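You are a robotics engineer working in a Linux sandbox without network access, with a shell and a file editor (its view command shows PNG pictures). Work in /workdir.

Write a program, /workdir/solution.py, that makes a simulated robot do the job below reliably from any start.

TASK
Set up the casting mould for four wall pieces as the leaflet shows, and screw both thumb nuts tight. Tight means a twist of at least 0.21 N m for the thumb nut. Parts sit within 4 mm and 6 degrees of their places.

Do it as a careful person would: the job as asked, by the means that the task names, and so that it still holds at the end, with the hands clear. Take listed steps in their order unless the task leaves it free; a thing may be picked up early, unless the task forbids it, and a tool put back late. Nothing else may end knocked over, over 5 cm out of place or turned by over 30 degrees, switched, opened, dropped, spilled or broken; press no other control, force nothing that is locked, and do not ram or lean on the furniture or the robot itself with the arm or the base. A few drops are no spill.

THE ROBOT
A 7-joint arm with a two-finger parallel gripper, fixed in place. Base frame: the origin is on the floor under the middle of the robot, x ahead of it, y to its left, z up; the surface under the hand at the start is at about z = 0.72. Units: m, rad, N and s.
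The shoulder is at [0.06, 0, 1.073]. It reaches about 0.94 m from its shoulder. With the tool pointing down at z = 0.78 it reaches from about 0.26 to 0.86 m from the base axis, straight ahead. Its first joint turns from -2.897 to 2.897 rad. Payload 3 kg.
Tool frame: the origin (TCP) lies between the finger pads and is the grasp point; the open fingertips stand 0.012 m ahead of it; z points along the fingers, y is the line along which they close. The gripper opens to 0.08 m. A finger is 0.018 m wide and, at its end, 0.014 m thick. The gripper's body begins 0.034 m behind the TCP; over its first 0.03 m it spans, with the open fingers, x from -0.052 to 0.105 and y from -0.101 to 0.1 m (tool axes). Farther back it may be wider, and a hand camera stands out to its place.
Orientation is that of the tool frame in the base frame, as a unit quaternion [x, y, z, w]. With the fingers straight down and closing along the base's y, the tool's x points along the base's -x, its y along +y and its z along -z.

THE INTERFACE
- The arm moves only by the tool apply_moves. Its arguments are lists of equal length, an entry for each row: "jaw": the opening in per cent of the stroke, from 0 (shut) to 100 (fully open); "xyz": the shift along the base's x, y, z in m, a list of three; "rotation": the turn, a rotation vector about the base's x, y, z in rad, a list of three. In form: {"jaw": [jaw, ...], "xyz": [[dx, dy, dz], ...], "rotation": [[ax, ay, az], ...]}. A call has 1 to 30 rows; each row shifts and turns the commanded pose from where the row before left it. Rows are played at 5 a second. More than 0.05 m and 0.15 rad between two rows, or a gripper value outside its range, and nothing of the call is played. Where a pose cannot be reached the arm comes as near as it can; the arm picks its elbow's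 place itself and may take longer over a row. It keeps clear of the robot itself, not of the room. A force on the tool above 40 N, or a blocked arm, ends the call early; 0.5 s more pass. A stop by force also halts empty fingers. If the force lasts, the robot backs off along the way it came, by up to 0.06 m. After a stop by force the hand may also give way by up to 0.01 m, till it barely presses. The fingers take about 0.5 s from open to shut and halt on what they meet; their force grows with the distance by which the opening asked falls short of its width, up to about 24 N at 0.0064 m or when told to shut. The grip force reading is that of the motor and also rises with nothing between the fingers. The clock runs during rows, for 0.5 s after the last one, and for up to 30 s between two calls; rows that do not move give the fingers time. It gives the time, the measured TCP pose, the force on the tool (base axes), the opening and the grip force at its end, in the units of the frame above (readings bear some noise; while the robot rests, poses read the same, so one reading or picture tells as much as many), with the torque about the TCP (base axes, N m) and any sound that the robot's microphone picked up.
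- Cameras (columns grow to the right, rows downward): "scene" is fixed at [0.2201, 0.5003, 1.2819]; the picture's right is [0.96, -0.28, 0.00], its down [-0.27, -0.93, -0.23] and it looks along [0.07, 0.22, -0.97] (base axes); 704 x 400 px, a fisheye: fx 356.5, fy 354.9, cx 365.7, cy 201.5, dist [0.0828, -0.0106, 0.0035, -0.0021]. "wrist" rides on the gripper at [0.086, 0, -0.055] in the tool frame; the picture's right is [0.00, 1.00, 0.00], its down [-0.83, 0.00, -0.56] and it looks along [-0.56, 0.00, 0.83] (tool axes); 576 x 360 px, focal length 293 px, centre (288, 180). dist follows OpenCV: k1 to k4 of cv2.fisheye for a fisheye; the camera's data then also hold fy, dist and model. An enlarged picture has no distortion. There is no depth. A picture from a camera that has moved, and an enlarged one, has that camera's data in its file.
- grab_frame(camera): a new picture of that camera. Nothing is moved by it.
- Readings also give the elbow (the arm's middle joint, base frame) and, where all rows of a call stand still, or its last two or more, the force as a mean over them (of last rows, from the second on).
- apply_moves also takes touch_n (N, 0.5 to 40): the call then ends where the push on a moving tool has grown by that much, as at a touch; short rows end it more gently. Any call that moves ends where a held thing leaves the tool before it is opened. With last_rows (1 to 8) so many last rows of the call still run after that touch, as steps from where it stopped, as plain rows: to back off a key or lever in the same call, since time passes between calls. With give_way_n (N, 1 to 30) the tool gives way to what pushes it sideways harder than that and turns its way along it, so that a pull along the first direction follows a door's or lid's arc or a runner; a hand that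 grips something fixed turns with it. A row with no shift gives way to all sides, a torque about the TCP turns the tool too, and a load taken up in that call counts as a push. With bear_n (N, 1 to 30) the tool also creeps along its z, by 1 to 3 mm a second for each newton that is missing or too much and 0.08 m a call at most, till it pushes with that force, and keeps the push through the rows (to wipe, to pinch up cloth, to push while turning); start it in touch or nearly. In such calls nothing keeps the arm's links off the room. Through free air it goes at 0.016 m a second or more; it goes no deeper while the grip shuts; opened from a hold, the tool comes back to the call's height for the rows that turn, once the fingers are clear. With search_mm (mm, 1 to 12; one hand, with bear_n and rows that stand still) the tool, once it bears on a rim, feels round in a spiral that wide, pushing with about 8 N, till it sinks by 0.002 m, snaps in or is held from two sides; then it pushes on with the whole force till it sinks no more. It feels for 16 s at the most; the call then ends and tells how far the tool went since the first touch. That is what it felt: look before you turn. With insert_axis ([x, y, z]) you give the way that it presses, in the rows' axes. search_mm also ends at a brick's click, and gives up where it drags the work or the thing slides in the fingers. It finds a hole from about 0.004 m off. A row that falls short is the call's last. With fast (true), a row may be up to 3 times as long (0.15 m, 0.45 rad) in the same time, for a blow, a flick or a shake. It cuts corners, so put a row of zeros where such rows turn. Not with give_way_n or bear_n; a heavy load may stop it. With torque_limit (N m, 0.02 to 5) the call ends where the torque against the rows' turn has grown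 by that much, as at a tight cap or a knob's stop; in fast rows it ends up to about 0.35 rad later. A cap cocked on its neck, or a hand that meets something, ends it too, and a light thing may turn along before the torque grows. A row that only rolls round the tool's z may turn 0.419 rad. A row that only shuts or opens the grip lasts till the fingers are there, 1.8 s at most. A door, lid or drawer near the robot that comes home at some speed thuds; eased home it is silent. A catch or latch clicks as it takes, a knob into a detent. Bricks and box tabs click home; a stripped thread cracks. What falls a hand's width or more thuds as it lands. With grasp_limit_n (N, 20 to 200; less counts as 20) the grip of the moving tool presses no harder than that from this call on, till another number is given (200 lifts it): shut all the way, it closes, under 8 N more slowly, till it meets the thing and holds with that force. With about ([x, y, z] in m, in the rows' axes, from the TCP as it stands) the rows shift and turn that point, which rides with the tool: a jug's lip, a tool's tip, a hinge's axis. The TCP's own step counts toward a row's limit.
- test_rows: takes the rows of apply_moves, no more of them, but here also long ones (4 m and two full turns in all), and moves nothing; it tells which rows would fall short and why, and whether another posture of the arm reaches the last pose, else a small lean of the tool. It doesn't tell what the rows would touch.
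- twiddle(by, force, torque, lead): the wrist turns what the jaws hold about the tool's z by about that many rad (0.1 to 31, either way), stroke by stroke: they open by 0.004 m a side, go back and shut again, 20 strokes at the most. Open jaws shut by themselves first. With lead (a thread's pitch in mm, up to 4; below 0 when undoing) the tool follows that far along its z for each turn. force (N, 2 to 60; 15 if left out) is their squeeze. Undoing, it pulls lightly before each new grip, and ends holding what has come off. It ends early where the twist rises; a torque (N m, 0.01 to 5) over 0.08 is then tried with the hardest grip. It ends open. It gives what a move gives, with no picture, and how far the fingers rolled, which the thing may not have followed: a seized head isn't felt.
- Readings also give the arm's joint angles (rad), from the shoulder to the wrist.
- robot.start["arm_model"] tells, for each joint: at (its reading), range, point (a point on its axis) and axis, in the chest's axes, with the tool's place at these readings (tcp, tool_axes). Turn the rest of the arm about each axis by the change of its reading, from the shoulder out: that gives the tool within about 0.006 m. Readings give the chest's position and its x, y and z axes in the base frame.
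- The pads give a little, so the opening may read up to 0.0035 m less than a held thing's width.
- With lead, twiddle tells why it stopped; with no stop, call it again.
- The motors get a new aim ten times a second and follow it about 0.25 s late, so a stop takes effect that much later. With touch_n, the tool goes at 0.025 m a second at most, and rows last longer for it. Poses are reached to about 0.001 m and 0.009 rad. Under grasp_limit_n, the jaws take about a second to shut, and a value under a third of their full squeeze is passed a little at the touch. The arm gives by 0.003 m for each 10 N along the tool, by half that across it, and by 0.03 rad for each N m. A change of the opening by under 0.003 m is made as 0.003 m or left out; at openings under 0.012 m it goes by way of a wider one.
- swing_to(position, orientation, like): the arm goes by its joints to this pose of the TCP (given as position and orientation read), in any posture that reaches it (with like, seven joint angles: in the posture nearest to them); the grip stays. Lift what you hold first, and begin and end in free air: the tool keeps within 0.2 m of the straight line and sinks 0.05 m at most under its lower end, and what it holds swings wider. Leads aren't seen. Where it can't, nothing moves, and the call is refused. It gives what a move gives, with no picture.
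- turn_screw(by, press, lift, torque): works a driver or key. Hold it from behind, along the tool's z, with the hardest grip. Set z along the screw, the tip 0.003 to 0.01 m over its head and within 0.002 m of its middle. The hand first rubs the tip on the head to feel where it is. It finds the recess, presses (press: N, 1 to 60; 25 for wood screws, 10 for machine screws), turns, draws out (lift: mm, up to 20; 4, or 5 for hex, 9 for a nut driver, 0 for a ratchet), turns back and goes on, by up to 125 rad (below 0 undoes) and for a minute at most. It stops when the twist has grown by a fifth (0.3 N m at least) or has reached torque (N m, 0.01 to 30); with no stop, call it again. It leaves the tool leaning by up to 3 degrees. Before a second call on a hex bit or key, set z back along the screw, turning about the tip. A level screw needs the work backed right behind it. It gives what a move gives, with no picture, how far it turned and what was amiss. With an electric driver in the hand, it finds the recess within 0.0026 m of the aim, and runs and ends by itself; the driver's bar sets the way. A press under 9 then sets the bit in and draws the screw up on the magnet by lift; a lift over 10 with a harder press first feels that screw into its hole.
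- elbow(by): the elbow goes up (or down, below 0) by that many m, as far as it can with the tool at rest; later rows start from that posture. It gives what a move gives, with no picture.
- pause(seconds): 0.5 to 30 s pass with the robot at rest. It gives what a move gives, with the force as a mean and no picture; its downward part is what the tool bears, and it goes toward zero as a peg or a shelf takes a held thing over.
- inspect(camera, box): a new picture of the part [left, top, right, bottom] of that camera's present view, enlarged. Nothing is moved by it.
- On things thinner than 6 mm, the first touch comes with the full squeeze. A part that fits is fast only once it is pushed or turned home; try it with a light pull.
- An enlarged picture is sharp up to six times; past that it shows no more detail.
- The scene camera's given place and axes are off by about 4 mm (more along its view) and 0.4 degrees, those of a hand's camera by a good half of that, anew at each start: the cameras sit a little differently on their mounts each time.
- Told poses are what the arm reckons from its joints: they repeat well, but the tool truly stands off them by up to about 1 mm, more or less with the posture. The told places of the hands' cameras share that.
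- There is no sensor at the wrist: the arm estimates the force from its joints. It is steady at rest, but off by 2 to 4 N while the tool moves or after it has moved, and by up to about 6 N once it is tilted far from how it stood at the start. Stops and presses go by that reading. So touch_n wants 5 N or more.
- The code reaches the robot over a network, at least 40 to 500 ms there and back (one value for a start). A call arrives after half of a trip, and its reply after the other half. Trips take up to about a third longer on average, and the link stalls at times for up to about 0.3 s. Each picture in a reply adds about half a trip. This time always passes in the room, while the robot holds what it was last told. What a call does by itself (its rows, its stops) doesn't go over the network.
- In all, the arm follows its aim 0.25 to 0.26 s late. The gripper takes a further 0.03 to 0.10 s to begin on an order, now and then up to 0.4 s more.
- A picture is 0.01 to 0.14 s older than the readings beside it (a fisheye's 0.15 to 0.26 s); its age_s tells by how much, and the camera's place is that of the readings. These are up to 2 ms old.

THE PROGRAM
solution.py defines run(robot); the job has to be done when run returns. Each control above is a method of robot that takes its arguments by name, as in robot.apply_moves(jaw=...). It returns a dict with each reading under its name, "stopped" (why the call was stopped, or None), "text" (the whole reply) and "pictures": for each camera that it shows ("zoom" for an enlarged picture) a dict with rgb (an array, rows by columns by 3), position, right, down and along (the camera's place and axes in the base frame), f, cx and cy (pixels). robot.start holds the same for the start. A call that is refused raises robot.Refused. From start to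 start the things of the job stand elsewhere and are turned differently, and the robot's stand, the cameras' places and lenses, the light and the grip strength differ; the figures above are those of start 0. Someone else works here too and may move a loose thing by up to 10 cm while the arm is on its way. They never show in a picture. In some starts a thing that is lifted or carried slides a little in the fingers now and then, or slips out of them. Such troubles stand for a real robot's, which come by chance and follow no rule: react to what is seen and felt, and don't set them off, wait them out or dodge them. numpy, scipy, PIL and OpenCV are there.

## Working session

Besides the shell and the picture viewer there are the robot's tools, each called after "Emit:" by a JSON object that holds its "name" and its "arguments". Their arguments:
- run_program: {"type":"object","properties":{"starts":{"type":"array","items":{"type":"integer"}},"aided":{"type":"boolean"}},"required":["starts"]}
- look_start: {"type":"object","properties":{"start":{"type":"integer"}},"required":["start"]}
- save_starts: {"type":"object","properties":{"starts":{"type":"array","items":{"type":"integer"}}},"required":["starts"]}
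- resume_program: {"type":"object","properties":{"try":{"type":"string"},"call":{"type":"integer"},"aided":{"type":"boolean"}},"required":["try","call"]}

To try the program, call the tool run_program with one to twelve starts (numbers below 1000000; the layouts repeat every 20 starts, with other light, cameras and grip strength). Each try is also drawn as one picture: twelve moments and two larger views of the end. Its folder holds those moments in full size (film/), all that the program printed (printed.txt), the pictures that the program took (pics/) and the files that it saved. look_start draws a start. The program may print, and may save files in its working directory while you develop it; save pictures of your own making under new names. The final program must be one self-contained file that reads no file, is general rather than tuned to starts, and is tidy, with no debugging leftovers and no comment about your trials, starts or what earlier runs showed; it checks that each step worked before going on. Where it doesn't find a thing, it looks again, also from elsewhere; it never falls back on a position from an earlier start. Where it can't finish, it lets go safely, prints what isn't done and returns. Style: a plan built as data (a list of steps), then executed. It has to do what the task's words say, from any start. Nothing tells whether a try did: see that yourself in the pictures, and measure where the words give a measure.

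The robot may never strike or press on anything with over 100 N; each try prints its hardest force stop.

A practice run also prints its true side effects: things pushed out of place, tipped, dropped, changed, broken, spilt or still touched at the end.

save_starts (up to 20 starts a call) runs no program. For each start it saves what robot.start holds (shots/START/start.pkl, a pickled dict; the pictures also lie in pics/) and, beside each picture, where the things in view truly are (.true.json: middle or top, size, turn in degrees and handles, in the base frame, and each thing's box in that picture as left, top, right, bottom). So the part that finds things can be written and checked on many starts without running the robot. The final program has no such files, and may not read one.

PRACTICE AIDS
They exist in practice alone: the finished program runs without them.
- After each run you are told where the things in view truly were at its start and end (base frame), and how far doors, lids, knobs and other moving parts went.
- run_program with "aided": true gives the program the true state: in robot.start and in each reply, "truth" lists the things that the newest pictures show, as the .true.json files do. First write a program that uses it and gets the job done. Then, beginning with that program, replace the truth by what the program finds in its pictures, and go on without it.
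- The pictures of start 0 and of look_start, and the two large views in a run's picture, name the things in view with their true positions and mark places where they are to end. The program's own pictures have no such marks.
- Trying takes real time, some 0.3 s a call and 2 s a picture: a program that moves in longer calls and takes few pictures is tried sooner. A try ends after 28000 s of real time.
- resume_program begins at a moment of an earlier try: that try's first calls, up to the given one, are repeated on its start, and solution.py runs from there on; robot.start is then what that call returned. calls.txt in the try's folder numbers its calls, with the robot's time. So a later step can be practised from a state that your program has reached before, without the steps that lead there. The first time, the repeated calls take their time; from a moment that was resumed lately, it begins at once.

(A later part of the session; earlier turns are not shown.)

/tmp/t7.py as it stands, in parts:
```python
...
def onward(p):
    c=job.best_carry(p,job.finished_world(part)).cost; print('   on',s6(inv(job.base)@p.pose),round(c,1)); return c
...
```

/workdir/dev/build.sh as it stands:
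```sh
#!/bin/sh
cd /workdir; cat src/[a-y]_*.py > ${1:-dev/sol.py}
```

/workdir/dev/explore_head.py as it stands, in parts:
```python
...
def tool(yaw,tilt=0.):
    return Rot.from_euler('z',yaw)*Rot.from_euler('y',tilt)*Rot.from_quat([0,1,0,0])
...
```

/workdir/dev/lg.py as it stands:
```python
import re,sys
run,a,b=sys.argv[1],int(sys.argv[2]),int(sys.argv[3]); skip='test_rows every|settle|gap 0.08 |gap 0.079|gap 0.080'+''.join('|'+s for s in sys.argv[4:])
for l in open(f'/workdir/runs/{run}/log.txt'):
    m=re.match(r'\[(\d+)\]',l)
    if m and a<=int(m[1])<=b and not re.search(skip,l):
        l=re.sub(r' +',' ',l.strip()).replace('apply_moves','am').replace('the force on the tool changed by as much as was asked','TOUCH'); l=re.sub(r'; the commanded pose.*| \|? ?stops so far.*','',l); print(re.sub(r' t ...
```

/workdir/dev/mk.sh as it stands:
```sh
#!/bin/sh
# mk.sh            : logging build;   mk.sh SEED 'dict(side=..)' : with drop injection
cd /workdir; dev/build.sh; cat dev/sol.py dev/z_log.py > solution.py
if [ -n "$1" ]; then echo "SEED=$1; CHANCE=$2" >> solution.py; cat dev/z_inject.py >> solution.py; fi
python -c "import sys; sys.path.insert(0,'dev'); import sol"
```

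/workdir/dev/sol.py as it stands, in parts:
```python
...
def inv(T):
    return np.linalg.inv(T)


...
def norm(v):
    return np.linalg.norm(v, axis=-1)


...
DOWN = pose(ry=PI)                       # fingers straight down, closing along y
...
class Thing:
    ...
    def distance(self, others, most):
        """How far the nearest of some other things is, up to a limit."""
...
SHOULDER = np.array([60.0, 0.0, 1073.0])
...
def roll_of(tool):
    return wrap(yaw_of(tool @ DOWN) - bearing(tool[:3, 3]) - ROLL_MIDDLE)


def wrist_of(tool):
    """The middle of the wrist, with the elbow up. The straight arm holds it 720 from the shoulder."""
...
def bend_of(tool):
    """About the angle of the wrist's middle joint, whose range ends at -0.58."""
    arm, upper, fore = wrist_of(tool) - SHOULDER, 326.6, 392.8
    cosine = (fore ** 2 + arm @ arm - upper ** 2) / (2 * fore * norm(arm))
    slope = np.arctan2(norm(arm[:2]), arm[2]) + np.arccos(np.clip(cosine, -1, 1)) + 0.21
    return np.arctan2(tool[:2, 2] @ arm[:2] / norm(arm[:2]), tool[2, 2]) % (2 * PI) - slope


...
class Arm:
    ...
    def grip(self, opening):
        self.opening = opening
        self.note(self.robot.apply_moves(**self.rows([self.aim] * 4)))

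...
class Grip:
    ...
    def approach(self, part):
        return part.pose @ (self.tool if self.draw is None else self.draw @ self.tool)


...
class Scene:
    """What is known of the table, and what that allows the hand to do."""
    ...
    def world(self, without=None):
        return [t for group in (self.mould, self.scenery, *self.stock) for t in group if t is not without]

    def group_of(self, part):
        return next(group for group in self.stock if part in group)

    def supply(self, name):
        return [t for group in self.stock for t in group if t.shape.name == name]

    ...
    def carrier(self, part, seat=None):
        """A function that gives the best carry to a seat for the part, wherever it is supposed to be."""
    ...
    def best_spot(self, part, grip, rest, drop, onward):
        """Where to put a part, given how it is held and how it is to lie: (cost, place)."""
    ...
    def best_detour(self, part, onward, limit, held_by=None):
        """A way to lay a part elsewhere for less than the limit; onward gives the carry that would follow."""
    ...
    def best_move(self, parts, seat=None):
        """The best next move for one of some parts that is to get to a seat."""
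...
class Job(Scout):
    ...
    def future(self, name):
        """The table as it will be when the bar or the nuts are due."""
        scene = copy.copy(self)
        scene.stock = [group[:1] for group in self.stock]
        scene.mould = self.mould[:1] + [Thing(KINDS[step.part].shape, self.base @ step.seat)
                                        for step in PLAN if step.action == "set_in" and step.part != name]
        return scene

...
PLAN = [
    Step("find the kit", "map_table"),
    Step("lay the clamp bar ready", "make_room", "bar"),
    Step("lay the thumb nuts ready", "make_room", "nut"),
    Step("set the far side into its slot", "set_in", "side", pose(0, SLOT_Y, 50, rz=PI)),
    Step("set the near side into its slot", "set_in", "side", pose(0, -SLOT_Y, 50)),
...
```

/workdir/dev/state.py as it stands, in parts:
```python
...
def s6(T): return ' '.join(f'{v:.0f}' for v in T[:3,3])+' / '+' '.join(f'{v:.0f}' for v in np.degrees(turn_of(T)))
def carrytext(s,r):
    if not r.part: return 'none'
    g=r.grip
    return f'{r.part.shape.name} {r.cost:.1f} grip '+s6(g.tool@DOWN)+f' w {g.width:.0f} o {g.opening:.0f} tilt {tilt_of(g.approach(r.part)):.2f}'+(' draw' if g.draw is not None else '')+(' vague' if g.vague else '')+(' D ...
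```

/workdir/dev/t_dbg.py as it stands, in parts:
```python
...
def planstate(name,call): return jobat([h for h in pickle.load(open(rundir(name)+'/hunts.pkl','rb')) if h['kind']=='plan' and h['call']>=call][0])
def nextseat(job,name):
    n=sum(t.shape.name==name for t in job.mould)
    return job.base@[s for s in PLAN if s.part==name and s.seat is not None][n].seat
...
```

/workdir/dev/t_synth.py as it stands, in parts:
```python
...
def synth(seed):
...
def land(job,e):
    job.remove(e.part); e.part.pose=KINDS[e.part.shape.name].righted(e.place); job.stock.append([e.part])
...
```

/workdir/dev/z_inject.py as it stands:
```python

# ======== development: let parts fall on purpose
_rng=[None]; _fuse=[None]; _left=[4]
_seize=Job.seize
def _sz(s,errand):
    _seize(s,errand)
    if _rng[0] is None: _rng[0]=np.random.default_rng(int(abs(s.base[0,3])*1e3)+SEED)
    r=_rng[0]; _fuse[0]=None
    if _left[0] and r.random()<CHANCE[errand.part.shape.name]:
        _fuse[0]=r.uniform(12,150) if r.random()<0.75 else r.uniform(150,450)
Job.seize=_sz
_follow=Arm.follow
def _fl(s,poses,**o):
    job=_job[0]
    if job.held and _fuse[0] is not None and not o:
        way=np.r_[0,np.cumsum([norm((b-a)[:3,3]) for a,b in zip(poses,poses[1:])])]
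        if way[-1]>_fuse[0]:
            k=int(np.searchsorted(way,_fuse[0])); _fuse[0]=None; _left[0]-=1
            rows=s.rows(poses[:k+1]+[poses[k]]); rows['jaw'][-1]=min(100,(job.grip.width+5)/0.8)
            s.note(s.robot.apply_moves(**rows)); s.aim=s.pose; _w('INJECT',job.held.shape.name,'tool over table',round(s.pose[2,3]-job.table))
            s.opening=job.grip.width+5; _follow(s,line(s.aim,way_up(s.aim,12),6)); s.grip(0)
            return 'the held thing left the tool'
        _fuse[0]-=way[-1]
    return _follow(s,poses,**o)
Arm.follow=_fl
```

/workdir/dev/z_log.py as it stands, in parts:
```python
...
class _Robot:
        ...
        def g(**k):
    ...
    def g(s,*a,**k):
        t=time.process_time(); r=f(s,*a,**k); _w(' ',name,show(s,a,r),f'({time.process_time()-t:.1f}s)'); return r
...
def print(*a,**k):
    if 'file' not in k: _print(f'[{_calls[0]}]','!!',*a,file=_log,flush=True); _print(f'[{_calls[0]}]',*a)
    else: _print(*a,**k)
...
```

```bash
cd /workdir/dev; cat > t_s2.py <<'EOF'
from t_synth import *
for seed in map(int,sys.argv[1:]):
    job=synth(seed); print(seed,[(g[0].shape.name[:4],s6(inv(job.base)@g[0].pose),round(g[0].distance([t for t in job.world() if t not in g],99))) for g in job.stock[2:]])
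    for step in PLAN[1:3]:
        for part in job.supply(step.part):
            t=time.time(); f=job.future(step.part); later=f.best_move([part]); t1=time.time(); e=job.best_detour(part,f.carrier(part),later.cost+1.5*bool(later.rest))
            print('  later',carrytext(job,later),f'{t1-t:.0f}s','| now',carrytext(job,e),f'{time.time()-t1:.0f}s')
            if e.part: land(job,e)
EOF
OMP_NUM_THREADS=1 python t_s2.py 78 83 > /tmp/o1 & OMP_NUM_THREADS=1 python t_s2.py 64 1 > /tmp/o2; wait; cat /tmp/o1 /tmp/o2
```

```text
78 [('cage', '266 -26 -20 / -0 0 5', 30), ('bar', '4 103 -8 / -0 0 2', 25), ('nut', '145 -105 -4 / -0 0 140', 30), ('nut', '418 -43 -4 / 0 0 119', 39)]
  later none 15s | now none 7s
  later nut 0.4 grip 0 0 -2 / -0 -0 -60 w 31 o 43 tilt 0.00 0s | now none 2s
  later nut 0.6 grip 0 0 -2 / -0 -0 -120 w 31 o 43 tilt 0.00 0s | now none 2s
83 [('cage', '314 -5 -20 / 0 0 -8', 32), ('bar', '-71 -134 -8 / 0 0 -26', 30), ('nut', '393 -190 -4 / 0 0 -51', 99), ('nut', '170 -4 -4 / 0 -0 117', 29)]
  later bar 0.6 grip 65 -0 2 / 0 -0 180 w 22 o 34 tilt 0.00 0s | now none 0s
  later nut 0.0 grip 0 0 -2 / -0 -0 -150 w 31 o 43 tilt 0.00 0s | now none 2s
  later nut 24.7 grip -5 -6 -1 / -0 0 48 w 32 o 39 tilt 0.00 vague DETOUR 313 -137 -4 / 0 -0 72 topples 97s | now nut 3.1 grip 0 0 -2 / -0 -0 -90 w 31 o 43 tilt 0.00 DETOUR 313 -137 -4 / -0 0 180 5s
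64 [('cage', '296 -93 -20 / -0 -0 28', 23), ('bar', '263 -205 -8 / -0 -0 -1', 15), ('nut', '-41 109 -4 / 0 -0 -93', 31), ('nut', '412 -217 -4 / -0 -0 25', 15)]
  later bar 3.9 grip 90 -0 5 / 0 -0 180 w 22 o 58 tilt 0.00 draw 0s | now none 0s
  later nut 28.6 grip 10 0 -1 / 0 0 3 w 31 o 38 tilt 0.00 vague DETOUR 65 -149 -4 / -0 -0 132 topples 119s | now nut 4.3 grip 2 0 2 / -23 0 -178 w 31 o 43 tilt 0.26 DETOUR 36 -149 -4 / 0 -0 -30 4s
  later nut 0.2 grip 0 0 -2 / 0 -0 120 w 31 o 43 tilt 0.00 0s | now none 2s
1 [('cage', '309 -5 -20 / 0 0 3', 69), ('bar', '52 -176 -8 / 0 0 11', 20), ('nut', '244 -130 -4 / 0 -0 122', 64), ('nut', '8 97 -4 / 0 -0 66', 19)]
  later bar 0.4 grip 36 -0 2 / 0 -0 180 w 22 o 34 tilt 0.00 0s | now none 0s
  later nut 0.0 grip 0 0 -2 / -0 -0 -30 w 31 o 43 tilt 0.00 0s | now none 2s
  later nut 30.8 grip -8 -4 8 / -4 20 24 w 31 o 38 tilt 0.35 vague DETOUR -183 -44 -4 / 0 -0 141 topples 116s | now nut 3.5 grip 0 0 -2 / 0 -0 30 w 31 o 43 tilt 0.00 DETOUR 1 -115 -4 / 0 0 120 3s
```

```bash
cd /workdir; dev/mk.sh 5 'dict(side=0.1,plate=0.05,cage=0.45,bar=0.25,nut=0.15)'; tail -3 solution.py | cut -c1-100; rm -rf runs/01[0-2]_*/pics runs/00*/pics 2>/dev/null; df -h /workdir | tail -1
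```

```text
        _fuse[0]-=way[-1]
    return _follow(s,poses,**o)
Arm.follow=_fl
/dev/vda        252G  2.2G   80G   3% /
```

Emit:
{"name": "run_program", "arguments": {"starts": [148,149,150,151,152,153,154,155]}}

```text
start 148: the program ran to its end; ended at 957 s after 386 calls; force stops 0; side effects: none; picture: runs/027_start148/film.png
truly, at the start (base frame, m): mould side middle [0.668, -0.159, 0.756], turned -146.0 degrees; mould side middle [0.694, -0.199, 0.756], turned 34.0 degrees; mould plate middle [0.639, -0.004, 0.75], turned -164.0 degrees; mould plate middle [0.597, -0.016, 0.75], turned -164.0 degrees; mould plate middle [0.555, -0.028, 0.75], turned -164.0 degrees; mould plate middle [0.512, -0.041, 0.75], turned -164.0 degrees; mould plate middle [0.47, -0.053, 0.75], turned -164.0 degrees; wire cage middle [0.38, -0.547, 0.758], turned -145.0 degrees; wire cage middle [0.341, -0.575, 0.758], turned -145.0 degrees; wire cage middle [0.301, -0.602, 0.758], turned -145.0 degrees; wire cage middle [0.262, -0.63, 0.758], turned -145.0 degrees; clamp bar middle [0.146, -0.475, 0.726], turned 45.0 degrees; thumb nut middle [0.416, -0.23, 0.728], turned -96.0 degrees; thumb nut middle [0.175, -0.698, 0.728], turned 85.0 degrees; plate holder middle [0.555, -0.028, 0.727], turned -164.0 degrees; wash tile middle [0.707, 0.141, 0.724], turned -132.0 degrees
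truly, at the end (base frame, m): mould side middle [0.445, -0.318, 0.759], turned -135.0 degrees; mould side middle [0.489, -0.362, 0.759], turned 45.0 degrees; mould plate middle [0.518, -0.289, 0.765], turned 45.0 degrees; mould plate middle [0.467, -0.34, 0.765], turned 45.0 degrees; mould plate middle [0.492, -0.315, 0.765], turned 45.0 degrees; mould plate middle [0.442, -0.365, 0.765], turned 45.0 degrees; mould plate middle [0.415, -0.39, 0.765], turned 45.0 degrees; wire cage middle [0.429, -0.379, 0.774], turned -135.0 degrees; wire cage middle [0.454, -0.353, 0.774], turned -135.0 degrees; wire cage middle [0.48, -0.327, 0.774], turned -135.0 degrees; wire cage middle [0.505, -0.302, 0.774], turned -135.0 degrees; clamp bar middle [0.467, -0.34, 0.81], turned 45.0 degrees; thumb nut middle [0.54, -0.266, 0.824], turned -29.0 degrees; thumb nut middle [0.393, -0.413, 0.824], turned -5.0 degrees; leaflet middle [0.674, -0.484, 0.853], turned -132.0 degrees; side holder middle [0.681, -0.18, 0.727], turned -146.0 degrees
[166] set plate 4 into its grooves: the plate has slipped out
[386] The mould is set up and both thumb nuts are tight.

start 149: the program ran to its end; ended at 1548 s after 620 calls; force stops 0; side effects: none; picture: runs/027_start149/film.png
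truly, at the start (base frame, m): mould side middle [0.339, 0.608, 0.756], turned -50.0 degrees; mould side middle [0.376, 0.639, 0.756], turned 130.0 degrees; mould plate middle [0.15, 0.665, 0.75], turned -43.0 degrees; mould plate middle [0.182, 0.636, 0.75], turned -43.0 degrees; mould plate middle [0.214, 0.606, 0.75], turned -43.0 degrees; mould plate middle [0.246, 0.576, 0.75], turned -43.0 degrees; mould plate middle [0.279, 0.546, 0.75], turned -43.0 degrees; wire cage middle [0.706, 0.358, 0.758], turned -73.0 degrees; wire cage middle [0.72, 0.312, 0.758], turned -73.0 degrees; wire cage middle [0.734, 0.266, 0.758], turned -73.0 degrees; wire cage middle [0.747, 0.22, 0.758], turned -73.0 degrees; clamp bar middle [0.327, 0.305, 0.726], turned 131.0 degrees; thumb nut middle [0.712, 0.001, 0.728], turned 3.0 degrees; thumb nut middle [0.675, 0.145, 0.728], turned -50.0 degrees; side holder middle [0.358, 0.623, 0.727], turned -50.0 degrees; plate holder middle [0.214, 0.606, 0.727], turned -43.0 degrees
truly, at the end (base frame, m): mould side middle [0.459, 0.374, 0.759], turned -45.0 degrees; mould side middle [0.503, 0.418, 0.759], turned 135.0 degrees; mould plate middle [0.531, 0.345, 0.765], turned -45.0 degrees; mould plate middle [0.429, 0.447, 0.765], turned -45.0 degrees; mould plate middle [0.506, 0.371, 0.765], turned -45.0 degrees; mould plate middle [0.456, 0.422, 0.765], turned -45.0 degrees; mould plate middle [0.481, 0.397, 0.765], turned -45.0 degrees; wire cage middle [0.519, 0.359, 0.774], turned -45.0 degrees; wire cage middle [0.493, 0.384, 0.774], turned 135.0 degrees; wire cage middle [0.468, 0.41, 0.774], turned -45.0 degrees; wire cage middle [0.443, 0.435, 0.774], turned -45.0 degrees; clamp bar middle [0.481, 0.396, 0.81],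 turned 135.0 degrees; thumb nut middle [0.554, 0.322, 0.824], turned 110.0 degrees; thumb nut middle [0.407, 0.47, 0.824], turned -28.0 degrees; leaflet middle [0.594, 0.668, 0.853], turned -42.0 degrees; cage holder middle [0.727, 0.288, 0.746], turned -73.0 degrees
[83] set the near side into its slot: the side has slipped out
[115] set the near side into its slot: the side has slipped out
[144] set the near side into its slot: the side has to be looked at again
[168] set the near side into its slot: a move was stopped (stopped in row 6: the held thing left the tool; the commanded pose is now the measured one)
[169] set the near side into its slot: the side has slipped out
[234] set plate 1 into its grooves: the plate has slipped out
[408] hang cage 3 in its notches: the cage has slipped out
[431] hang cage 3 in its notches: the cage has slipped out
[464] hang cage 3 in its notches: the cage has slipped out
[620] The mould is set up and both thumb nuts are tight.

start 150: the program ran to its end; ended at 1580 s after 664 calls; force stops 1, the hardest at 40 N; side effects: none; picture: runs/027_start150/film.png
truly, at the start (base frame, m): mould side middle [0.327, 0.709, 0.756], turned -26.0 degrees; mould side middle [0.348, 0.752, 0.756], turned 154.0 degrees; mould plate middle [0.245, 0.611, 0.75], turned -55.0 degrees; mould plate middle [0.27, 0.575, 0.75], turned -55.0 degrees; mould plate middle [0.296, 0.539, 0.75], turned -55.0 degrees; mould plate middle [0.321, 0.503, 0.75], turned -55.0 degrees; mould plate middle [0.347, 0.467, 0.75], turned -55.0 degrees; wire cage middle [0.692, 0.333, 0.758], turned -45.0 degrees; wire cage middle [0.726, 0.299, 0.758], turned -45.0 degrees; wire cage middle [0.76, 0.265, 0.758], turned -45.0 degrees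; wire cage middle [0.794, 0.231, 0.758], turned -45.0 degrees; clamp bar middle [0.517, 0.292, 0.726], turned 176.0 degrees; thumb nut middle [0.768, 0.136, 0.728], turned 6.0 degrees; thumb nut middle [0.716, 0.438, 0.728], turned -63.0 degrees; plate holder middle [0.296, 0.539, 0.727], turned -55.0 degrees; wash tile middle [0.035, 0.742, 0.724], turned -42.0 degrees
truly, at the end (base frame, m): mould side middle [0.538, 0.524, 0.759], turned 135.0 degrees; mould side middle [0.495, 0.48, 0.759], turned -45.0 degrees; mould plate middle [0.567, 0.45, 0.765], turned -45.0 degrees; mould plate middle [0.466, 0.553, 0.765], turned -45.0 degrees; mould plate middle [0.542, 0.476, 0.765], turned -45.0 degrees; mould plate middle [0.491, 0.527, 0.765], turned -45.0 degrees; mould plate middle [0.517, 0.502, 0.765], turned -45.0 degrees; wire cage middle [0.504, 0.515, 0.774], turned -45.0 degrees; wire cage middle [0.479, 0.54, 0.774], turned -45.0 degrees; wire cage middle [0.53, 0.489, 0.774], turned 135.0 degrees; wire cage middle [0.555, 0.464, 0.774], turned -45.0 degrees; clamp bar middle [0.517, 0.501, 0.81], turned -45.0 degrees; thumb nut middle [0.443, 0.576, 0.824], turned 142.0 degrees; thumb nut middle [0.59, 0.429, 0.824], turned -52.0 degrees; leaflet middle [0.723, 0.646, 0.853], turned -40.0 degrees; plate holder middle [0.296, 0.539, 0.727], turned -55.0 degrees
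[87] set the near side into its slot: the side doesn't go in
[217] hang cage 1 in its notches: the cage has slipped out
[239] hang cage 1 in its notches: the cage has slipped out
[265] hang cage 1 in its notches: the cage has to be looked at again
[301] hang cage 1 in its notches: the cage doesn't get down to the table
[308] hang cage 1 in its notches: the cage doesn't get down to the table
[315] hang cage 1 in its notches: the cage doesn't get down to the table
[322] hang cage 1 in its notches: the cage doesn't get down to the table
[329] hang cage 1 in its notches: the cage doesn't get down to the table
[336] hang cage 1 in its notches: the cage doesn't get down to the table
[344] hang cage 1 in its notches: the cage doesn't get down to the table
[354] hang cage 1 in its notches: the cage doesn't get down to the table
[363] hang cage 1 in its notches: the cage has to be looked at again
[391] hang cage 1 in its notches: a move was stopped (the pose is out of reach)
[422] hang cage 2 in its notches: the cage has slipped out
[467] hang cage 3 in its notches: the cage has slipped out
[601] screw the left thumb nut tight: the nut doesn't catch on its stud
[662] The mould is set up and both thumb nuts are tight.

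start 151: the program ran to its end; ended at 2285 s after 921 calls; force stops 0; side effects: none; picture: runs/027_start151/film.png
truly, at the start (base frame, m): mould side middle [0.239, 0.714, 0.756], turned -37.0 degrees; mould side middle [0.268, 0.752, 0.756], turned 143.0 degrees; mould plate middle [0.094, 0.676, 0.75], turned -53.0 degrees; mould plate middle [0.121, 0.641, 0.75], turned -53.0 degrees; mould plate middle [0.147, 0.606, 0.75], turned -53.0 degrees; mould plate middle [0.173, 0.57, 0.75], turned -53.0 degrees; mould plate middle [0.2, 0.535, 0.75], turned -53.0 degrees; wire cage middle [0.608, 0.377, 0.758], turned -38.0 degrees; wire cage middle [0.645, 0.348, 0.758], turned -38.0 degrees; wire cage middle [0.683, 0.318, 0.758], turned -38.0 degrees; wire cage middle [0.721, 0.288, 0.758], turned -38.0 degrees; clamp bar middle [0.514, 0.258, 0.726], turned -9.0 degrees; thumb nut middle [0.372, 0.415, 0.728], turned -177.0 degrees; thumb nut middle [0.76, 0.421, 0.728], turned -26.0 degrees
truly, at the end (base frame, m): mould side middle [0.467, 0.524, 0.759], turned 135.0 degrees; mould side middle [0.424, 0.48, 0.759], turned -45.0 degrees; mould plate middle [0.496, 0.451, 0.765], turned 135.0 degrees; mould plate middle [0.471, 0.477, 0.765], turned 135.0 degrees; mould plate middle [0.395, 0.553, 0.765], turned -45.0 degrees; mould plate middle [0.42, 0.528, 0.765], turned -45.0 degrees; wire cage middle [0.284, 0.459, 0.762], turned -105.0 degrees; wire cage middle [0.458, 0.49, 0.774], turned -45.0 degrees; wire cage middle [0.408, 0.541, 0.774], turned -45.0 degrees; wire cage middle [0.433, 0.515, 0.774], turned -45.0 degrees; clamp bar middle [0.514, 0.258, 0.726], turned -9.0 degrees; thumb nut middle [0.372, 0.415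, 0.728], turned -177.0 degrees; thumb nut middle [0.761, 0.423, 0.728], turned -18.0 degrees; plate holder middle [0.147, 0.606, 0.727], turned -53.0 degrees; side holder middle [0.254, 0.733, 0.727], turned -37.0 degrees
[60] lay the thumb nuts ready: the nut has slipped out
[82] set the far side into its slot: the side has slipped out
[270] hang cage 1 in its notches: the cage has slipped out
[311] hang cage 2 in its notches: the cage is not where it was
[342] hang cage 2 in its notches: the cage has slipped out
[376] hang cage 2 in its notches: the cage has slipped out
[402] hang cage 2 in its notches: the cage has to be looked at again
[431] hang cage 2 in its notches: the cage has to be looked at again
[544] hang cage 4 in its notches: the cage is not where it was
[568] hang cage 4 in its notches: the cage has to be looked at again
[606] hang cage 4 in its notches: the cage has to be looked at again
[658] hang cage 4 in its notches: the cage can't be come at as it was seen
[671] hang cage 4 in its notches: the cage can't be come at as it was seen
[684] hang cage 4 in its notches: the cage can't be come at as it was seen
[697] hang cage 4 in its notches: the cage can't be come at as it was seen
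[710] hang cage 4 in its notches: the cage can't be come at as it was seen
[723] hang cage 4 in its notches: the cage can't be come at as it was seen
[736] hang cage 4 in its notches: the cage can't be come at as it was seen
[749] hang cage 4 in its notches: the cage can't be come at as it was seen
[762] hang cage 4 in its notches: the cage can't be come at as it was seen
[775] hang cage 4 in its notches: the cage can't be come at as it was seen
[788] hang cage 4 in its notches: the cage can't be come at as it was seen
[801] hang cage 4 in its notches: the cage can't be come at as it was seen
[814] hang cage 4 in its notches: the cage can't be come at as it was seen
[827] hang cage 4 in its notches: the cage can't be come at as it was seen
[840] hang cage 4 in its notches: the cage can't be come at as it was seen
[853] hang cage 4 in its notches: the cage can't be come at as it was seen
[866] hang cage 4 in its notches: the cage can't be come at as it was seen
[879] hang cage 4 in its notches: the cage can't be come at as it was seen
[892] hang cage 4 in its notches: the cage can't be come at as it was seen
[905] hang cage 4 in its notches: the cage can't be come at as it was seen
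[918] hang cage 4 in its notches: the cage can't be come at as it was seen
[920] Stopped, as 24 goes have failed. Not done: hang cage 4 in its notches; lay the clamp bar on the studs; screw the left thumb nut tight; screw the right thumb nut tight; take the hand away.

start 152: the program ran to its end; ended at 1779 s after 681 calls; force stops 1, the hardest at 45 N; side effects: none; picture: runs/027_start152/film.png
truly, at the start (base frame, m): mould side middle [0.155, 0.675, 0.756], turned -65.0 degrees; mould side middle [0.198, 0.696, 0.756], turned 115.0 degrees; mould plate middle [0.016, 0.554, 0.75], turned -43.0 degrees; mould plate middle [0.048, 0.524, 0.75], turned -43.0 degrees; mould plate middle [0.08, 0.494, 0.75], turned -43.0 degrees; mould plate middle [0.112, 0.464, 0.75], turned -43.0 degrees; mould plate middle [0.144, 0.434, 0.75], turned -43.0 degrees; wire cage middle [0.532, 0.277, 0.758], turned -51.0 degrees; wire cage middle [0.562, 0.24, 0.758], turned -51.0 degrees; wire cage middle [0.593, 0.202, 0.758], turned -51.0 degrees; wire cage middle [0.623, 0.165, 0.758], turned -51.0 degrees; clamp bar middle [0.327, 0.353, 0.726], turned -40.0 degrees; thumb nut middle [0.372, 0.127, 0.728], turned 101.0 degrees; thumb nut middle [0.388, 0.194, 0.728], turned 149.0 degrees; leaflet middle [0.629, 0.531, 0.853], turned -53.0 degrees
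truly, at the end (base frame, m): mould side middle [0.353, 0.41, 0.759], turned -45.0 degrees; mould side middle [0.397, 0.454, 0.759], turned 135.0 degrees; mould plate middle [0.426, 0.381, 0.765], turned 135.0 degrees; mould plate middle [0.324, 0.483, 0.765], turned 135.0 degrees; mould plate middle [0.4, 0.407, 0.765], turned -45.0 degrees; mould plate middle [0.375, 0.432, 0.765], turned -45.0 degrees; mould plate middle [0.35, 0.457, 0.765], turned -45.0 degrees; wire cage middle [0.413, 0.394, 0.774], turned -45.0 degrees; wire cage middle [0.388, 0.42, 0.774], turned -45.0 degrees; wire cage middle [0.362, 0.445, 0.774], turned -45.0 degrees; wire cage middle [0.337, 0.47, 0.774], turned -45.0 degrees; clamp bar middle [0.375, 0.432, 0.81], turned -45.0 degrees; thumb nut middle [0.448, 0.358, 0.824], turned 130.0 degrees; thumb nut middle [0.301, 0.505, 0.824], turned 171.0 degrees; leaflet middle [0.629, 0.531, 0.853], turned -53.0 degrees; plate holder middle [0.08, 0.494, 0.727], turned -43.0 degrees
[57] lay the clamp bar ready: the bar has slipped out
[184] set plate 3 into its grooves: the plate has slipped out
[259] set plate 3 into its grooves: the plate has slipped out
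[401] hang cage 3 in its notches: the cage has slipped out
[445] hang cage 4 in its notches: the cage has slipped out
[465] hang cage 4 in its notches: the cage was missed by the fingers
[486] hang cage 4 in its notches: the cage was missed by the fingers
[512] hang cage 4 in its notches: the cage has to be looked at again
[543] hang cage 4 in its notches: the cage has slipped out
[681] The mould is set up and both thumb nuts are tight.

start 153: the program ran to its end; ended at 1436 s after 640 calls; force stops 0; side effects: none; picture: runs/027_start153/film.png
truly, at the start (base frame, m): mould side middle [0.545, 0.253, 0.756], turned -107.0 degrees; mould side middle [0.591, 0.239, 0.756], turned 73.0 degrees; mould plate middle [0.425, 0.323, 0.75], turned -88.0 degrees; mould plate middle [0.427, 0.279, 0.75], turned -88.0 degrees; mould plate middle [0.429, 0.235, 0.75], turned -88.0 degrees; mould plate middle [0.431, 0.191, 0.75], turned -88.0 degrees; mould plate middle [0.433, 0.147, 0.75], turned -88.0 degrees; wire cage middle [0.423, -0.299, 0.758], turned -75.0 degrees; wire cage middle [0.435, -0.345, 0.758], turned -75.0 degrees; wire cage middle [0.448, -0.392, 0.758], turned -75.0 degrees; wire cage middle [0.46, -0.438, 0.758], turned -75.0 degrees; clamp bar middle [0.35, -0.067, 0.726], turned 120.0 degrees; thumb nut middle [0.342, -0.232, 0.728], turned -25.0 degrees; thumb nut middle [0.642, -0.245, 0.728], turned -78.0 degrees; cage holder middle [0.441, -0.369, 0.746], turned -75.0 degrees; blue wall segment middle [0.443, -0.581, 0.766], turned -86.0 degrees
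truly, at the end (base frame, m): mould side middle [0.489, -0.06, 0.759], turned -90.0 degrees; mould side middle [0.551, -0.06, 0.759], turned 90.0 degrees; mould plate middle [0.52, -0.131, 0.765], turned -90.0 degrees; mould plate middle [0.52, 0.013, 0.765], turned -90.0 degrees; mould plate middle [0.52, -0.095, 0.765], turned -90.0 degrees; mould plate middle [0.52, -0.023, 0.765], turned -90.0 degrees; mould plate middle [0.52, -0.06, 0.765], turned -90.0 degrees; wire cage middle [0.521, -0.006, 0.774], turned -90.0 degrees; wire cage middle [0.521, -0.041, 0.774], turned -90.0 degrees; wire cage middle [0.521, -0.077, 0.774], turned -90.0 degrees; wire cage middle [0.52, -0.113, 0.774], turned 90.0 degrees; clamp bar middle [0.52, -0.059, 0.81], turned 90.0 degrees; thumb nut middle [0.52, -0.164, 0.824], turned -2.0 degrees; thumb nut middle [0.52, 0.044, 0.824], turned -53.0 degrees; leaflet middle [0.769, 0.015, 0.853], turned -88.0 degrees; plate holder middle [0.429, 0.235, 0.727], turned -88.0 degrees
[167] set plate 4 into its grooves: the plate has slipped out
[200] set plate 4 into its grooves: the plate has to be looked at again
[225] set plate 4 into its grooves: the plate has slipped out
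[377] hang cage 4 in its notches: the cage has slipped out
[400] hang cage 4 in its notches: the cage has slipped out
[468] hang cage 4 in its notches: the cage has to be looked at again
[499] hang cage 4 in its notches: the cage has to be looked at again
[640] The mould is set up and both thumb nuts are tight.

start 154: the program ran to its end; ended at 1195 s after 493 calls; force stops 0; side effects: none; picture: runs/027_start154/film.png
truly, at the start (base frame, m): mould side middle [0.542, 0.347, 0.756], turned -105.0 degrees; mould side middle [0.588, 0.335, 0.756], turned 75.0 degrees; mould plate middle [0.394, 0.374, 0.75], turned -116.0 degrees; mould plate middle [0.375, 0.334, 0.75], turned -116.0 degrees; mould plate middle [0.356, 0.294, 0.75], turned -116.0 degrees; mould plate middle [0.337, 0.255, 0.75], turned -116.0 degrees; mould plate middle [0.318, 0.215, 0.75], turned -116.0 degrees; wire cage middle [0.47, -0.138, 0.758], turned -100.0 degrees; wire cage middle [0.462, -0.185, 0.758], turned -100.0 degrees; wire cage middle [0.453, -0.232, 0.758], turned -100.0 degrees; wire cage middle [0.445, -0.28, 0.758], turned -100.0 degrees; clamp bar middle [0.346, 0.053, 0.726], turned 125.0 degrees; thumb nut middle [0.352, -0.108, 0.728], turned -130.0 degrees; thumb nut middle [0.579, -0.344, 0.728], turned -68.0 degrees; leaflet middle [0.787, 0.013, 0.853], turned -91.0 degrees; side holder middle [0.565, 0.341, 0.727], turned -105.0 degrees
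truly, at the end (base frame, m): mould side middle [0.551, 0.04, 0.759], turned 90.0 degrees; mould side middle [0.489, 0.04, 0.759], turned -90.0 degrees; mould plate middle [0.52, 0.04, 0.765], turned 90.0 degrees; mould plate middle [0.52, 0.076, 0.765], turned 90.0 degrees; mould plate middle [0.52, 0.004, 0.765], turned 90.0 degrees; mould plate middle [0.52, 0.112, 0.765], turned 90.0 degrees; mould plate middle [0.52, -0.032, 0.765], turned 90.0 degrees; wire cage middle [0.521, -0.015, 0.774], turned -90.0 degrees; wire cage middle [0.521, 0.022, 0.774], turned -90.0 degrees; wire cage middle [0.521, 0.058, 0.774], turned -90.0 degrees; wire cage middle [0.521, 0.094, 0.774], turned -90.0 degrees; clamp bar middle [0.521, 0.039, 0.81], turned 90.0 degrees; thumb nut middle [0.52, -0.064, 0.824], turned -128.0 degrees; thumb nut middle [0.52, 0.144, 0.824], turned -5.0 degrees; leaflet middle [0.787, 0.013, 0.853], turned -91.0 degrees; cage holder middle [0.458, -0.209, 0.746], turned -100.0 degrees
truly, parts that move: window handle turns from 0 (shut) to 90 (open) degrees: 0 at the start, 0 to 0 on the way, 0 at the end
[57] set the far side into its slot: the side has slipped out
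[254] hang cage 1 in its notches: the cage has slipped out
[302] hang cage 2 in its notches: the cage has slipped out
[325] hang cage 2 in its notches: the cage has slipped out
[493] The mould is set up and both thumb nuts are tight.

start 155: the program ran to its end; ended at 1708 s after 716 calls; force stops 1, the hardest at 40 N; side effects: none; picture: runs/027_start155/film.png
truly, at the start (base frame, m): mould side middle [0.142, 0.734, 0.756], turned -45.0 degrees; mould side middle [0.176, 0.768, 0.756], turned 135.0 degrees; mould plate middle [-0.052, 0.647, 0.75], turned -32.0 degrees; mould plate middle [-0.014, 0.624, 0.75], turned -32.0 degrees; mould plate middle [0.023, 0.601, 0.75], turned -32.0 degrees; mould plate middle [0.06, 0.578, 0.75], turned -32.0 degrees; mould plate middle [0.098, 0.554, 0.75], turned -32.0 degrees; wire cage middle [0.461, 0.315, 0.758], turned -42.0 degrees; wire cage middle [0.496, 0.283, 0.758], turned -42.0 degrees; wire cage middle [0.532, 0.25, 0.758], turned -42.0 degrees; wire cage middle [0.568, 0.218, 0.758], turned -42.0 degrees; clamp bar middle [0.248, 0.287, 0.726], turned 139.0 degrees; thumb nut middle [0.392, 0.171, 0.728], turned 18.0 degrees; thumb nut middle [0.371, 0.32, 0.728], turned -20.0 degrees; cage holder middle [0.514, 0.267, 0.746], turned -42.0 degrees; leaflet middle [0.521, 0.556, 0.853], turned -45.0 degrees
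truly, at the end (base frame, m): mould side middle [0.283, 0.48, 0.759], turned -45.0 degrees; mould side middle [0.326, 0.524, 0.759], turned 135.0 degrees; mould plate middle [0.355, 0.451, 0.765], turned -45.0 degrees; mould plate middle [0.254, 0.553, 0.765], turned -45.0 degrees; mould plate middle [0.33, 0.477, 0.765], turned -45.0 degrees; mould plate middle [0.279, 0.528, 0.765], turned -45.0 degrees; mould plate middle [0.305, 0.502, 0.765], turned -45.0 degrees; wire cage middle [0.343, 0.464, 0.774], turned -45.0 degrees; wire cage middle [0.317, 0.488, 0.774], turned 135.0 degrees; wire cage middle [0.292, 0.515, 0.774], turned -45.0 degrees; wire cage middle [0.267, 0.54, 0.774], turned -45.0 degrees; clamp bar middle [0.305, 0.502, 0.81], turned 135.0 degrees; thumb nut middle [0.378, 0.429, 0.824], turned -111.0 degrees; thumb nut middle [0.231, 0.576, 0.824], turned 66.0 degrees; leaflet middle [0.544, 0.583, 0.853], turned -47.0 degrees; plate holder middle [0.023, 0.601, 0.727], turned -32.0 degrees
[202] set plate 5 into its grooves: the plate has slipped out
[286] hang cage 3 in its notches: the cage has slipped out
[307] hang cage 3 in its notches: the cage has slipped out
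[333] hang cage 3 in its notches: the cage has slipped out
[358] hang cage 3 in its notches: the cage has to be looked at again
[394] hang cage 3 in its notches: the cage has slipped out
[440] hang cage 3 in its notches: the cage has slipped out
[461] hang cage 3 in its notches: the cage was missed by the fingers
[488] hang cage 3 in its notches: the cage has to be looked at again
[517] hang cage 3 in its notches: the cage has to be looked at again
[564] hang cage 3 in its notches: the cage doesn't get down to the table
[610] hang cage 4 in its notches: the cage has moved
[715] The mould is set up and both thumb nuts are tight.
```

```bash
cd /workdir/dev; python lg.py 027_start151 640 672 'fit ' 'test_rows every' | cut -c1-250 | tail -14; echo; python lg.py 027_start150 276 316 'fit ' | cut -c1-230 | head -22; python lg.py 027_start150 384 392 'fit ' | cut -c1-230
```

```text
[653] am 7 {'touch_n': 12} [0.2659, 0.4641, 0.834] F [0.0, -0.2, 0.5] gap 0.0214
[654] am 13 {'touch_n': 10} [0.2658, 0.4639, 0.7999] F [-0.1, 0.3, 1.0] gap 0.0214
[655] am 3 [0.2657, 0.4639, 0.7999] F [0.0, 0.1, 1.2] gap 0.0276
[656] am 8 [0.2655, 0.4638, 0.8595] F [-0.2, 0.5, -0.7] gap 0.0276
[657] test_rows would fall short: row 20, 21, 22, 23, 24, 25, 26, 27, 28, 29, 30 (row 20: the arm would meet the robot's body; short by 0.0 m and 0.07 rad; another posture of the arm reaches the last pose)
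[657] checked cage 56.22 from -109.0 -159.4 20.8 / 110.7 29.7 -110.2 grip -31.0 0.0 1.5 / -53.2 0.0 172.0 w 12 open 24 tilt 0.97 (12.2s)
[658] am 30 [0.2551, 0.4658, 0.9107] F [-1.2, 0.0, 1.9] gap 0.0235 out of reach, approached as far as the arm can: row 21 (row 21: the arm would meet the robot's body; short by 0.0 m and 0.07 rad)
[658] !! hang cage 4 in its notches: the cage can't be come at as it was seen
[659] am 7 [0.2555, 0.4652, 0.9502] F [-1.5, -0.1, 1.3] gap 0.0235
[670] recognise cage reach 150 credit 2.59 255.5 466.4 762.9 / -118.9 16.3 119.0 (7.7s)
[670] checked cage 61.03 from -109.0 -158.7 21.4 / 111.0 29.1 -110.6 grip -31.0 0.0 1.5 / -53.2 0.0 172.0 w 12 open 24 tilt 0.97 (6.8s)
[671] am 30 [0.261, 0.4636, 0.9199] F [0.3, 0.0, 1.8] gap 0.0237 out of reach, approached as far as the arm can: row 28 (row 28: the arm would meet the robot's body; short by 0.003 m and 0.105 rad)
[671] !! hang cage 4 in its notches: the cage can't be come at as it was seen
[672] am 7 [0.2611, 0.4629, 0.9595] F [-0.4, -1.0, 2.6] gap 0.0237

[276] recognise cage reach 150 credit 5.43 415.5 435.9 721.4 / 0.3 -179.2 -2.4 (10.6s)
[285] recognise cage reach 150 credit 4.25 415.9 435.7 721.7 / -0.4 180.0 1.7 (10.1s)
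[287] checked cage 10.53 from -24.2 -117.0 -19.5 / 68.9 -166.2 -1.9 grip 37.5 0.0 -19.5 / -173.9 0.0 -46.6 w 12 open 24 tilt 0.52 DETOUR 8.2 -165.2 21.0 / 23.7 -88.1 23.3 (4.3s)
[288] am 30 [0.3774, 0.434, 0.8821] F [-0.3, 0.1, -1.6] gap 0.0238
[289] am 6 [0.3772, 0.4347, 0.811] F [0.7, -1.4, -0.4] gap 0.0238
[290] am 10 {'touch_n': 12} [0.3771, 0.4343, 0.7688] F [0.0, 0.7, 0.8] gap 0.0238
[293] am 2 [0.3772, 0.4345, 0.7629] F [1.5, -1.8, -0.8] gap 0.0238
[294] am 7 {'touch_n': 10} [0.3771, 0.4347, 0.7407] F [-0.7, -0.8, -0.8] gap 0.0238
[295] am 3 [0.3771, 0.4346, 0.7407] F [-0.7, -1.0, -0.8] gap 0.0111
[296] am 6 [0.377, 0.4346, 0.7657] F [-0.6, -0.4, -0.8] gap 0.0111
[297] am 27 [0.4242, 0.3733, 0.8755] F [1.6, 1.7, 0.8] gap 0.0111
[299] feel cage True grip 34.2 0.0 -26.5 / -173.1 0.1 -48.6 (0.9s)
[300] am 7 {'touch_n': 12} [0.4302, 0.3716, 0.8321] F [0.4, 1.2, 0.1] gap 0.0111
[301] am 13 {'touch_n': 10} [0.4309, 0.3721, 0.801] F [0.7, 1.8, 1.4] gap 0.0111 stopped in row 13: TOUCH
[301] !! hang cage 1 in its notches: the cage doesn't get down to the table
[302] am 7 [0.4308, 0.3722, 0.8408] F [-0.3, 1.5, 0.5] gap 0.0111
[303] checked cage 9.61 from 8.1 -165.6 65.3 / 23.7 -88.3 23.8 grip 34.2 0.0 -26.5 / -173.1 0.1 -48.6 w 12 open 18 tilt 1.02 DETOUR 22.4 -151.1 21.2 / 23.7 -88.1 23.3 (2.0s)
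[304] am 10 [0.4506, 0.3717, 0.8716] F [0.3, 0.4, 0.4] gap 0.0111
[306] feel cage True grip 33.3 0.1 -27.8 / -173.4 0.4 -47.4 (1.0s)
[307] am 7 {'touch_n': 12} [0.4521, 0.3711, 0.8317] F [0.6, 2.5, -0.1] gap 0.0111
[308] am 13 {'touch_n': 10} [0.4526, 0.3718, 0.8005] F [1.6, 0.7, -0.5] gap 0.0111 stopped in row 13: TOUCH
[308] !! hang cage 1 in its notches: the cage doesn't get down to the table
[385] am 2 [0.5996, 0.2254, 0.817] F [-0.6, 1.1, -0.3] gap 0.0243
[386] am 7 {'touch_n': 10} [0.5998, 0.2255, 0.7946] F [-0.3, 2.2, 0.4] gap 0.0243
[387] am 3 [0.5998, 0.2255, 0.7947] F [-0.4, 2.3, 0.4] gap 0.0113
[388] am 6 [0.6002, 0.2259, 0.8195] F [-0.1, 0.3, -0.8] gap 0.0113
[389] am 13 [0.5996, 0.2253, 1.1114] F [0.7, -1.2, -1.2] gap 0.0113
[389] REFUSED swing_to it found no way there; nothing moved
[390] am 30 [0.5392, 0.3993, 0.9965] F [0.8, 1.1, 0.9] gap 0.0113
[391] am 26 [0.5196, 0.4331, 0.9726] F [-0.4, 0.3, -0.2] gap 0.0111 out of reach, approached as far as the arm can: row 7 (row 7: joint 1 at its end (1 is at the shoulder); short by 0.01 m and 0.105 rad)
[391] !! hang cage 1 in its notches: a move was stopped (the pose is out of reach)
[392] am 7 [0.5208, 0.4321, 1.0888] F [0.1, 1.3, -1.5] gap 0.0111 out of reach, approached as far as the arm can: row 6 (row 6: joint 1 at its end (1 is at the shoulder); short by 0.022 m and 0.0 rad)
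```

```bash
cd /workdir/dev; grep -h "robot's body" ../runs/02*/log.txt | grep -c test_rows; grep -l "robot's body" ../runs/02*/log.txt; cat > t_x.py <<'EOF'
from t_dbg import *
job=planstate('027_start151',657); name='cage'; seat=nextseat(job,name)
part=[p for p in job.supply(name) if len(job.group_of(p))==1][0]
r=job.best_move([part],seat); print(carrytext(job,r)); tool=r.grip.approach(part); arm=wrist_of(tool)-SHOULDER
print(f'roll {roll_of(tool):.2f} span {norm(arm):.0f} spread {norm(arm[:2]):.0f} bend {bend_of(tool):.2f} along',np.round(tool[:3,2],2),'x',np.round(tool[:3,0],2),'wrist',np.round(wrist_of(tool)))
job.shunned.append((tool,50))
_bs=lambda *a:Scene.best_spot(job,*a)
def bs(part,grip,rest,drop,onward):
    log=[]
    def ow(t):
        c=onward(t); log.append(round(c.cost,1)); return c
    r=_bs(part,grip,rest,drop,ow); print('   spot',s6(grip.tool@DOWN),'rest',rest.price,round(drop),round(r[0],1),'onward',log); return r
job.best_spot=bs
r=job.best_move([part],seat); print(carrytext(job,r))
EOF
python t_x.py; python lg.py 027_start151 618 657 'fit ' ' am ' | cut -c1-250
```

```text
33
../runs/021_start105/log.txt
../runs/024_start112/log.txt
../runs/024_start117/log.txt
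../runs/024_start118/log.txt
../runs/027_start151/log.txt
../runs/027_start152/log.txt
../runs/027_start155/log.txt
cage 6.2 grip -31 0 2 / -53 0 172 w 12 o 24 tilt 0.97
roll -2.26 span 452 spread 424 bend 0.55 along [ 0.8  -0.21 -0.56] x [-0.55  0.15 -0.83] wrist [ 72. 424. 919.]
   spot -30 0 -10 / -0 -90 -0 rest 1 0 56.5 onward [inf, inf, np.float64(56.2), inf, inf, inf, inf, inf]
   spot -27 0 -10 / -0 -90 -0 rest 1 0 56.5 onward [inf, inf, np.float64(56.2), inf, inf, inf, inf, inf]
cage 56.2 grip -31 0 2 / -53 0 172 w 12 o 24 tilt 0.97
[619] checked cage 12.24 from -79.6 -171.9 -20.5 / -179.5 2.9 -0.3 grip -37.5 0.0 -19.5 / -0.0 -150.0 -0.0 w 12 open 24 tilt 0.52 DETOUR 60.7 -159.6 21.3 / 110.7 29.7 -110.2 (5.2s)
[620] am 28 [0.2413, 0.4641, 0.8102] F [0.9, 0.3, 2.3] gap 0.0244
[621] am 10 {'touch_n': 12} [0.2412, 0.464, 0.7685] F [-0.6, 1.3, 1.3] gap 0.0244
[624] am 2 [0.2427, 0.4606, 0.7613] F [-0.2, 1.0, 3.1] gap 0.0244
[625] am 2 [0.2428, 0.4605, 0.7629] F [0.4, 1.1, 1.9] gap 0.0244
[626] am 7 {'touch_n': 10} [0.2427, 0.4613, 0.7406] F [1.1, -0.3, 3.2] gap 0.0244
[627] am 3 [0.2427, 0.4613, 0.7406] F [0.9, -0.2, 3.2] gap 0.0115
[628] am 6 [0.2426, 0.4614, 0.7657] F [1.1, -1.0, 0.6] gap 0.0115
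[629] am 29 [0.3943, 0.3406, 0.8747] F [1.2, -2.3, -2.6] gap 0.0115
[631] feel cage True grip -37.9 -0.8 -25.1 / 0.8 -155.0 1.0 (0.7s)
[632] am 6 {'touch_n': 12} [0.3993, 0.3405, 0.8365] F [0.9, -2.8, -2.2] gap 0.0115
[633] am 13 {'touch_n': 10} [0.3997, 0.3407, 0.8018] F [2.1, -2.0, -1.0] gap 0.0115
[634] am 3 [0.3997, 0.3407, 0.8018] F [2.2, -2.0, -0.7] gap 0.0184
[635] am 8 [0.3998, 0.3414, 0.8619] F [0.8, -2.5, -2.7] gap 0.0184
[636] test_rows would fall short: row 17, 18, 19, 20, 21, 22, 23, 24, 25, 26, 27, 28, 29, 30 (row 17: the arm would meet the robot's body; short by 0.001 m and 0.122 rad; another posture of the arm reaches the last p
[638] checked cage 10.46 from 60.7 -159.6 21.3 / 110.7 29.7 -110.2 grip -37.5 0.0 -11.0 / 69.3 -69.3 -69.3 w 22 open 34 tilt 0.00 DETOUR -109.0 -159.4 20.8 / 110.7 29.7 -110.2 (11.9s)
[639] am 30 [0.3852, 0.3437, 0.8412] F [0.3, -1.4, -0.2] gap 0.0345
[640] am 1 [0.3853, 0.3432, 0.8413] F [-0.1, -1.4, -0.6] gap 0.0345
[641] am 4 {'touch_n': 12} [0.3851, 0.3431, 0.8277] F [-0.7, -1.1, 0.1] gap 0.0345
[644] am 2 [0.3825, 0.3442, 0.8224] F [1.2, -0.1, 0.8] gap 0.0345
[645] am 2 [0.3834, 0.3437, 0.8212] F [0.1, -1.0, 0.8] gap 0.0345
[646] am 2 [0.3834, 0.3435, 0.8224] F [0.4, -1.1, 0.2] gap 0.0345
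[647] am 7 {'touch_n': 10} [0.3837, 0.3439, 0.7998] F [0.6, -0.8, 0.0] gap 0.0345
[648] am 3 [0.3837, 0.3439, 0.7999] F [0.7, -1.0, 0.0] gap 0.0214
[649] am 6 [0.3828, 0.3437, 0.825] F [0.6, -1.3, -0.8] gap 0.0214
[650] am 15 [0.2658, 0.4633, 0.8743] F [-0.5, -0.4, 0.2] gap 0.0214
[652] feel cage True grip -36.7 -0.9 -10.6 / 69.4 -68.4 -69.9 (0.8s)
[653] am 7 {'touch_n': 12} [0.2659, 0.4641, 0.834] F [0.0, -0.2, 0.5] gap 0.0214
[654] am 13 {'touch_n': 10} [0.2658, 0.4639, 0.7999] F [-0.1, 0.3, 1.0] gap 0.0214
[655] am 3 [0.2657, 0.4639, 0.7999] F [0.0, 0.1, 1.2] gap 0.0276
[656] am 8 [0.2655, 0.4638, 0.8595] F [-0.2, 0.5, -0.7] gap 0.0276
[657] test_rows would fall short: row 20, 21, 22, 23, 24, 25, 26, 27, 28, 29, 30 (row 20: the arm would meet the robot's body; short by 0.0 m and 0.07 rad; another posture of the arm reaches the last pose)
[657] checked cage 56.22 from -109.0 -159.4 20.8 / 110.7 29.7 -110.2 grip -31.0 0.0 1.5 / -53.2 0.0 172.0 w 12 open 24 tilt 0.97 (12.2s)
```

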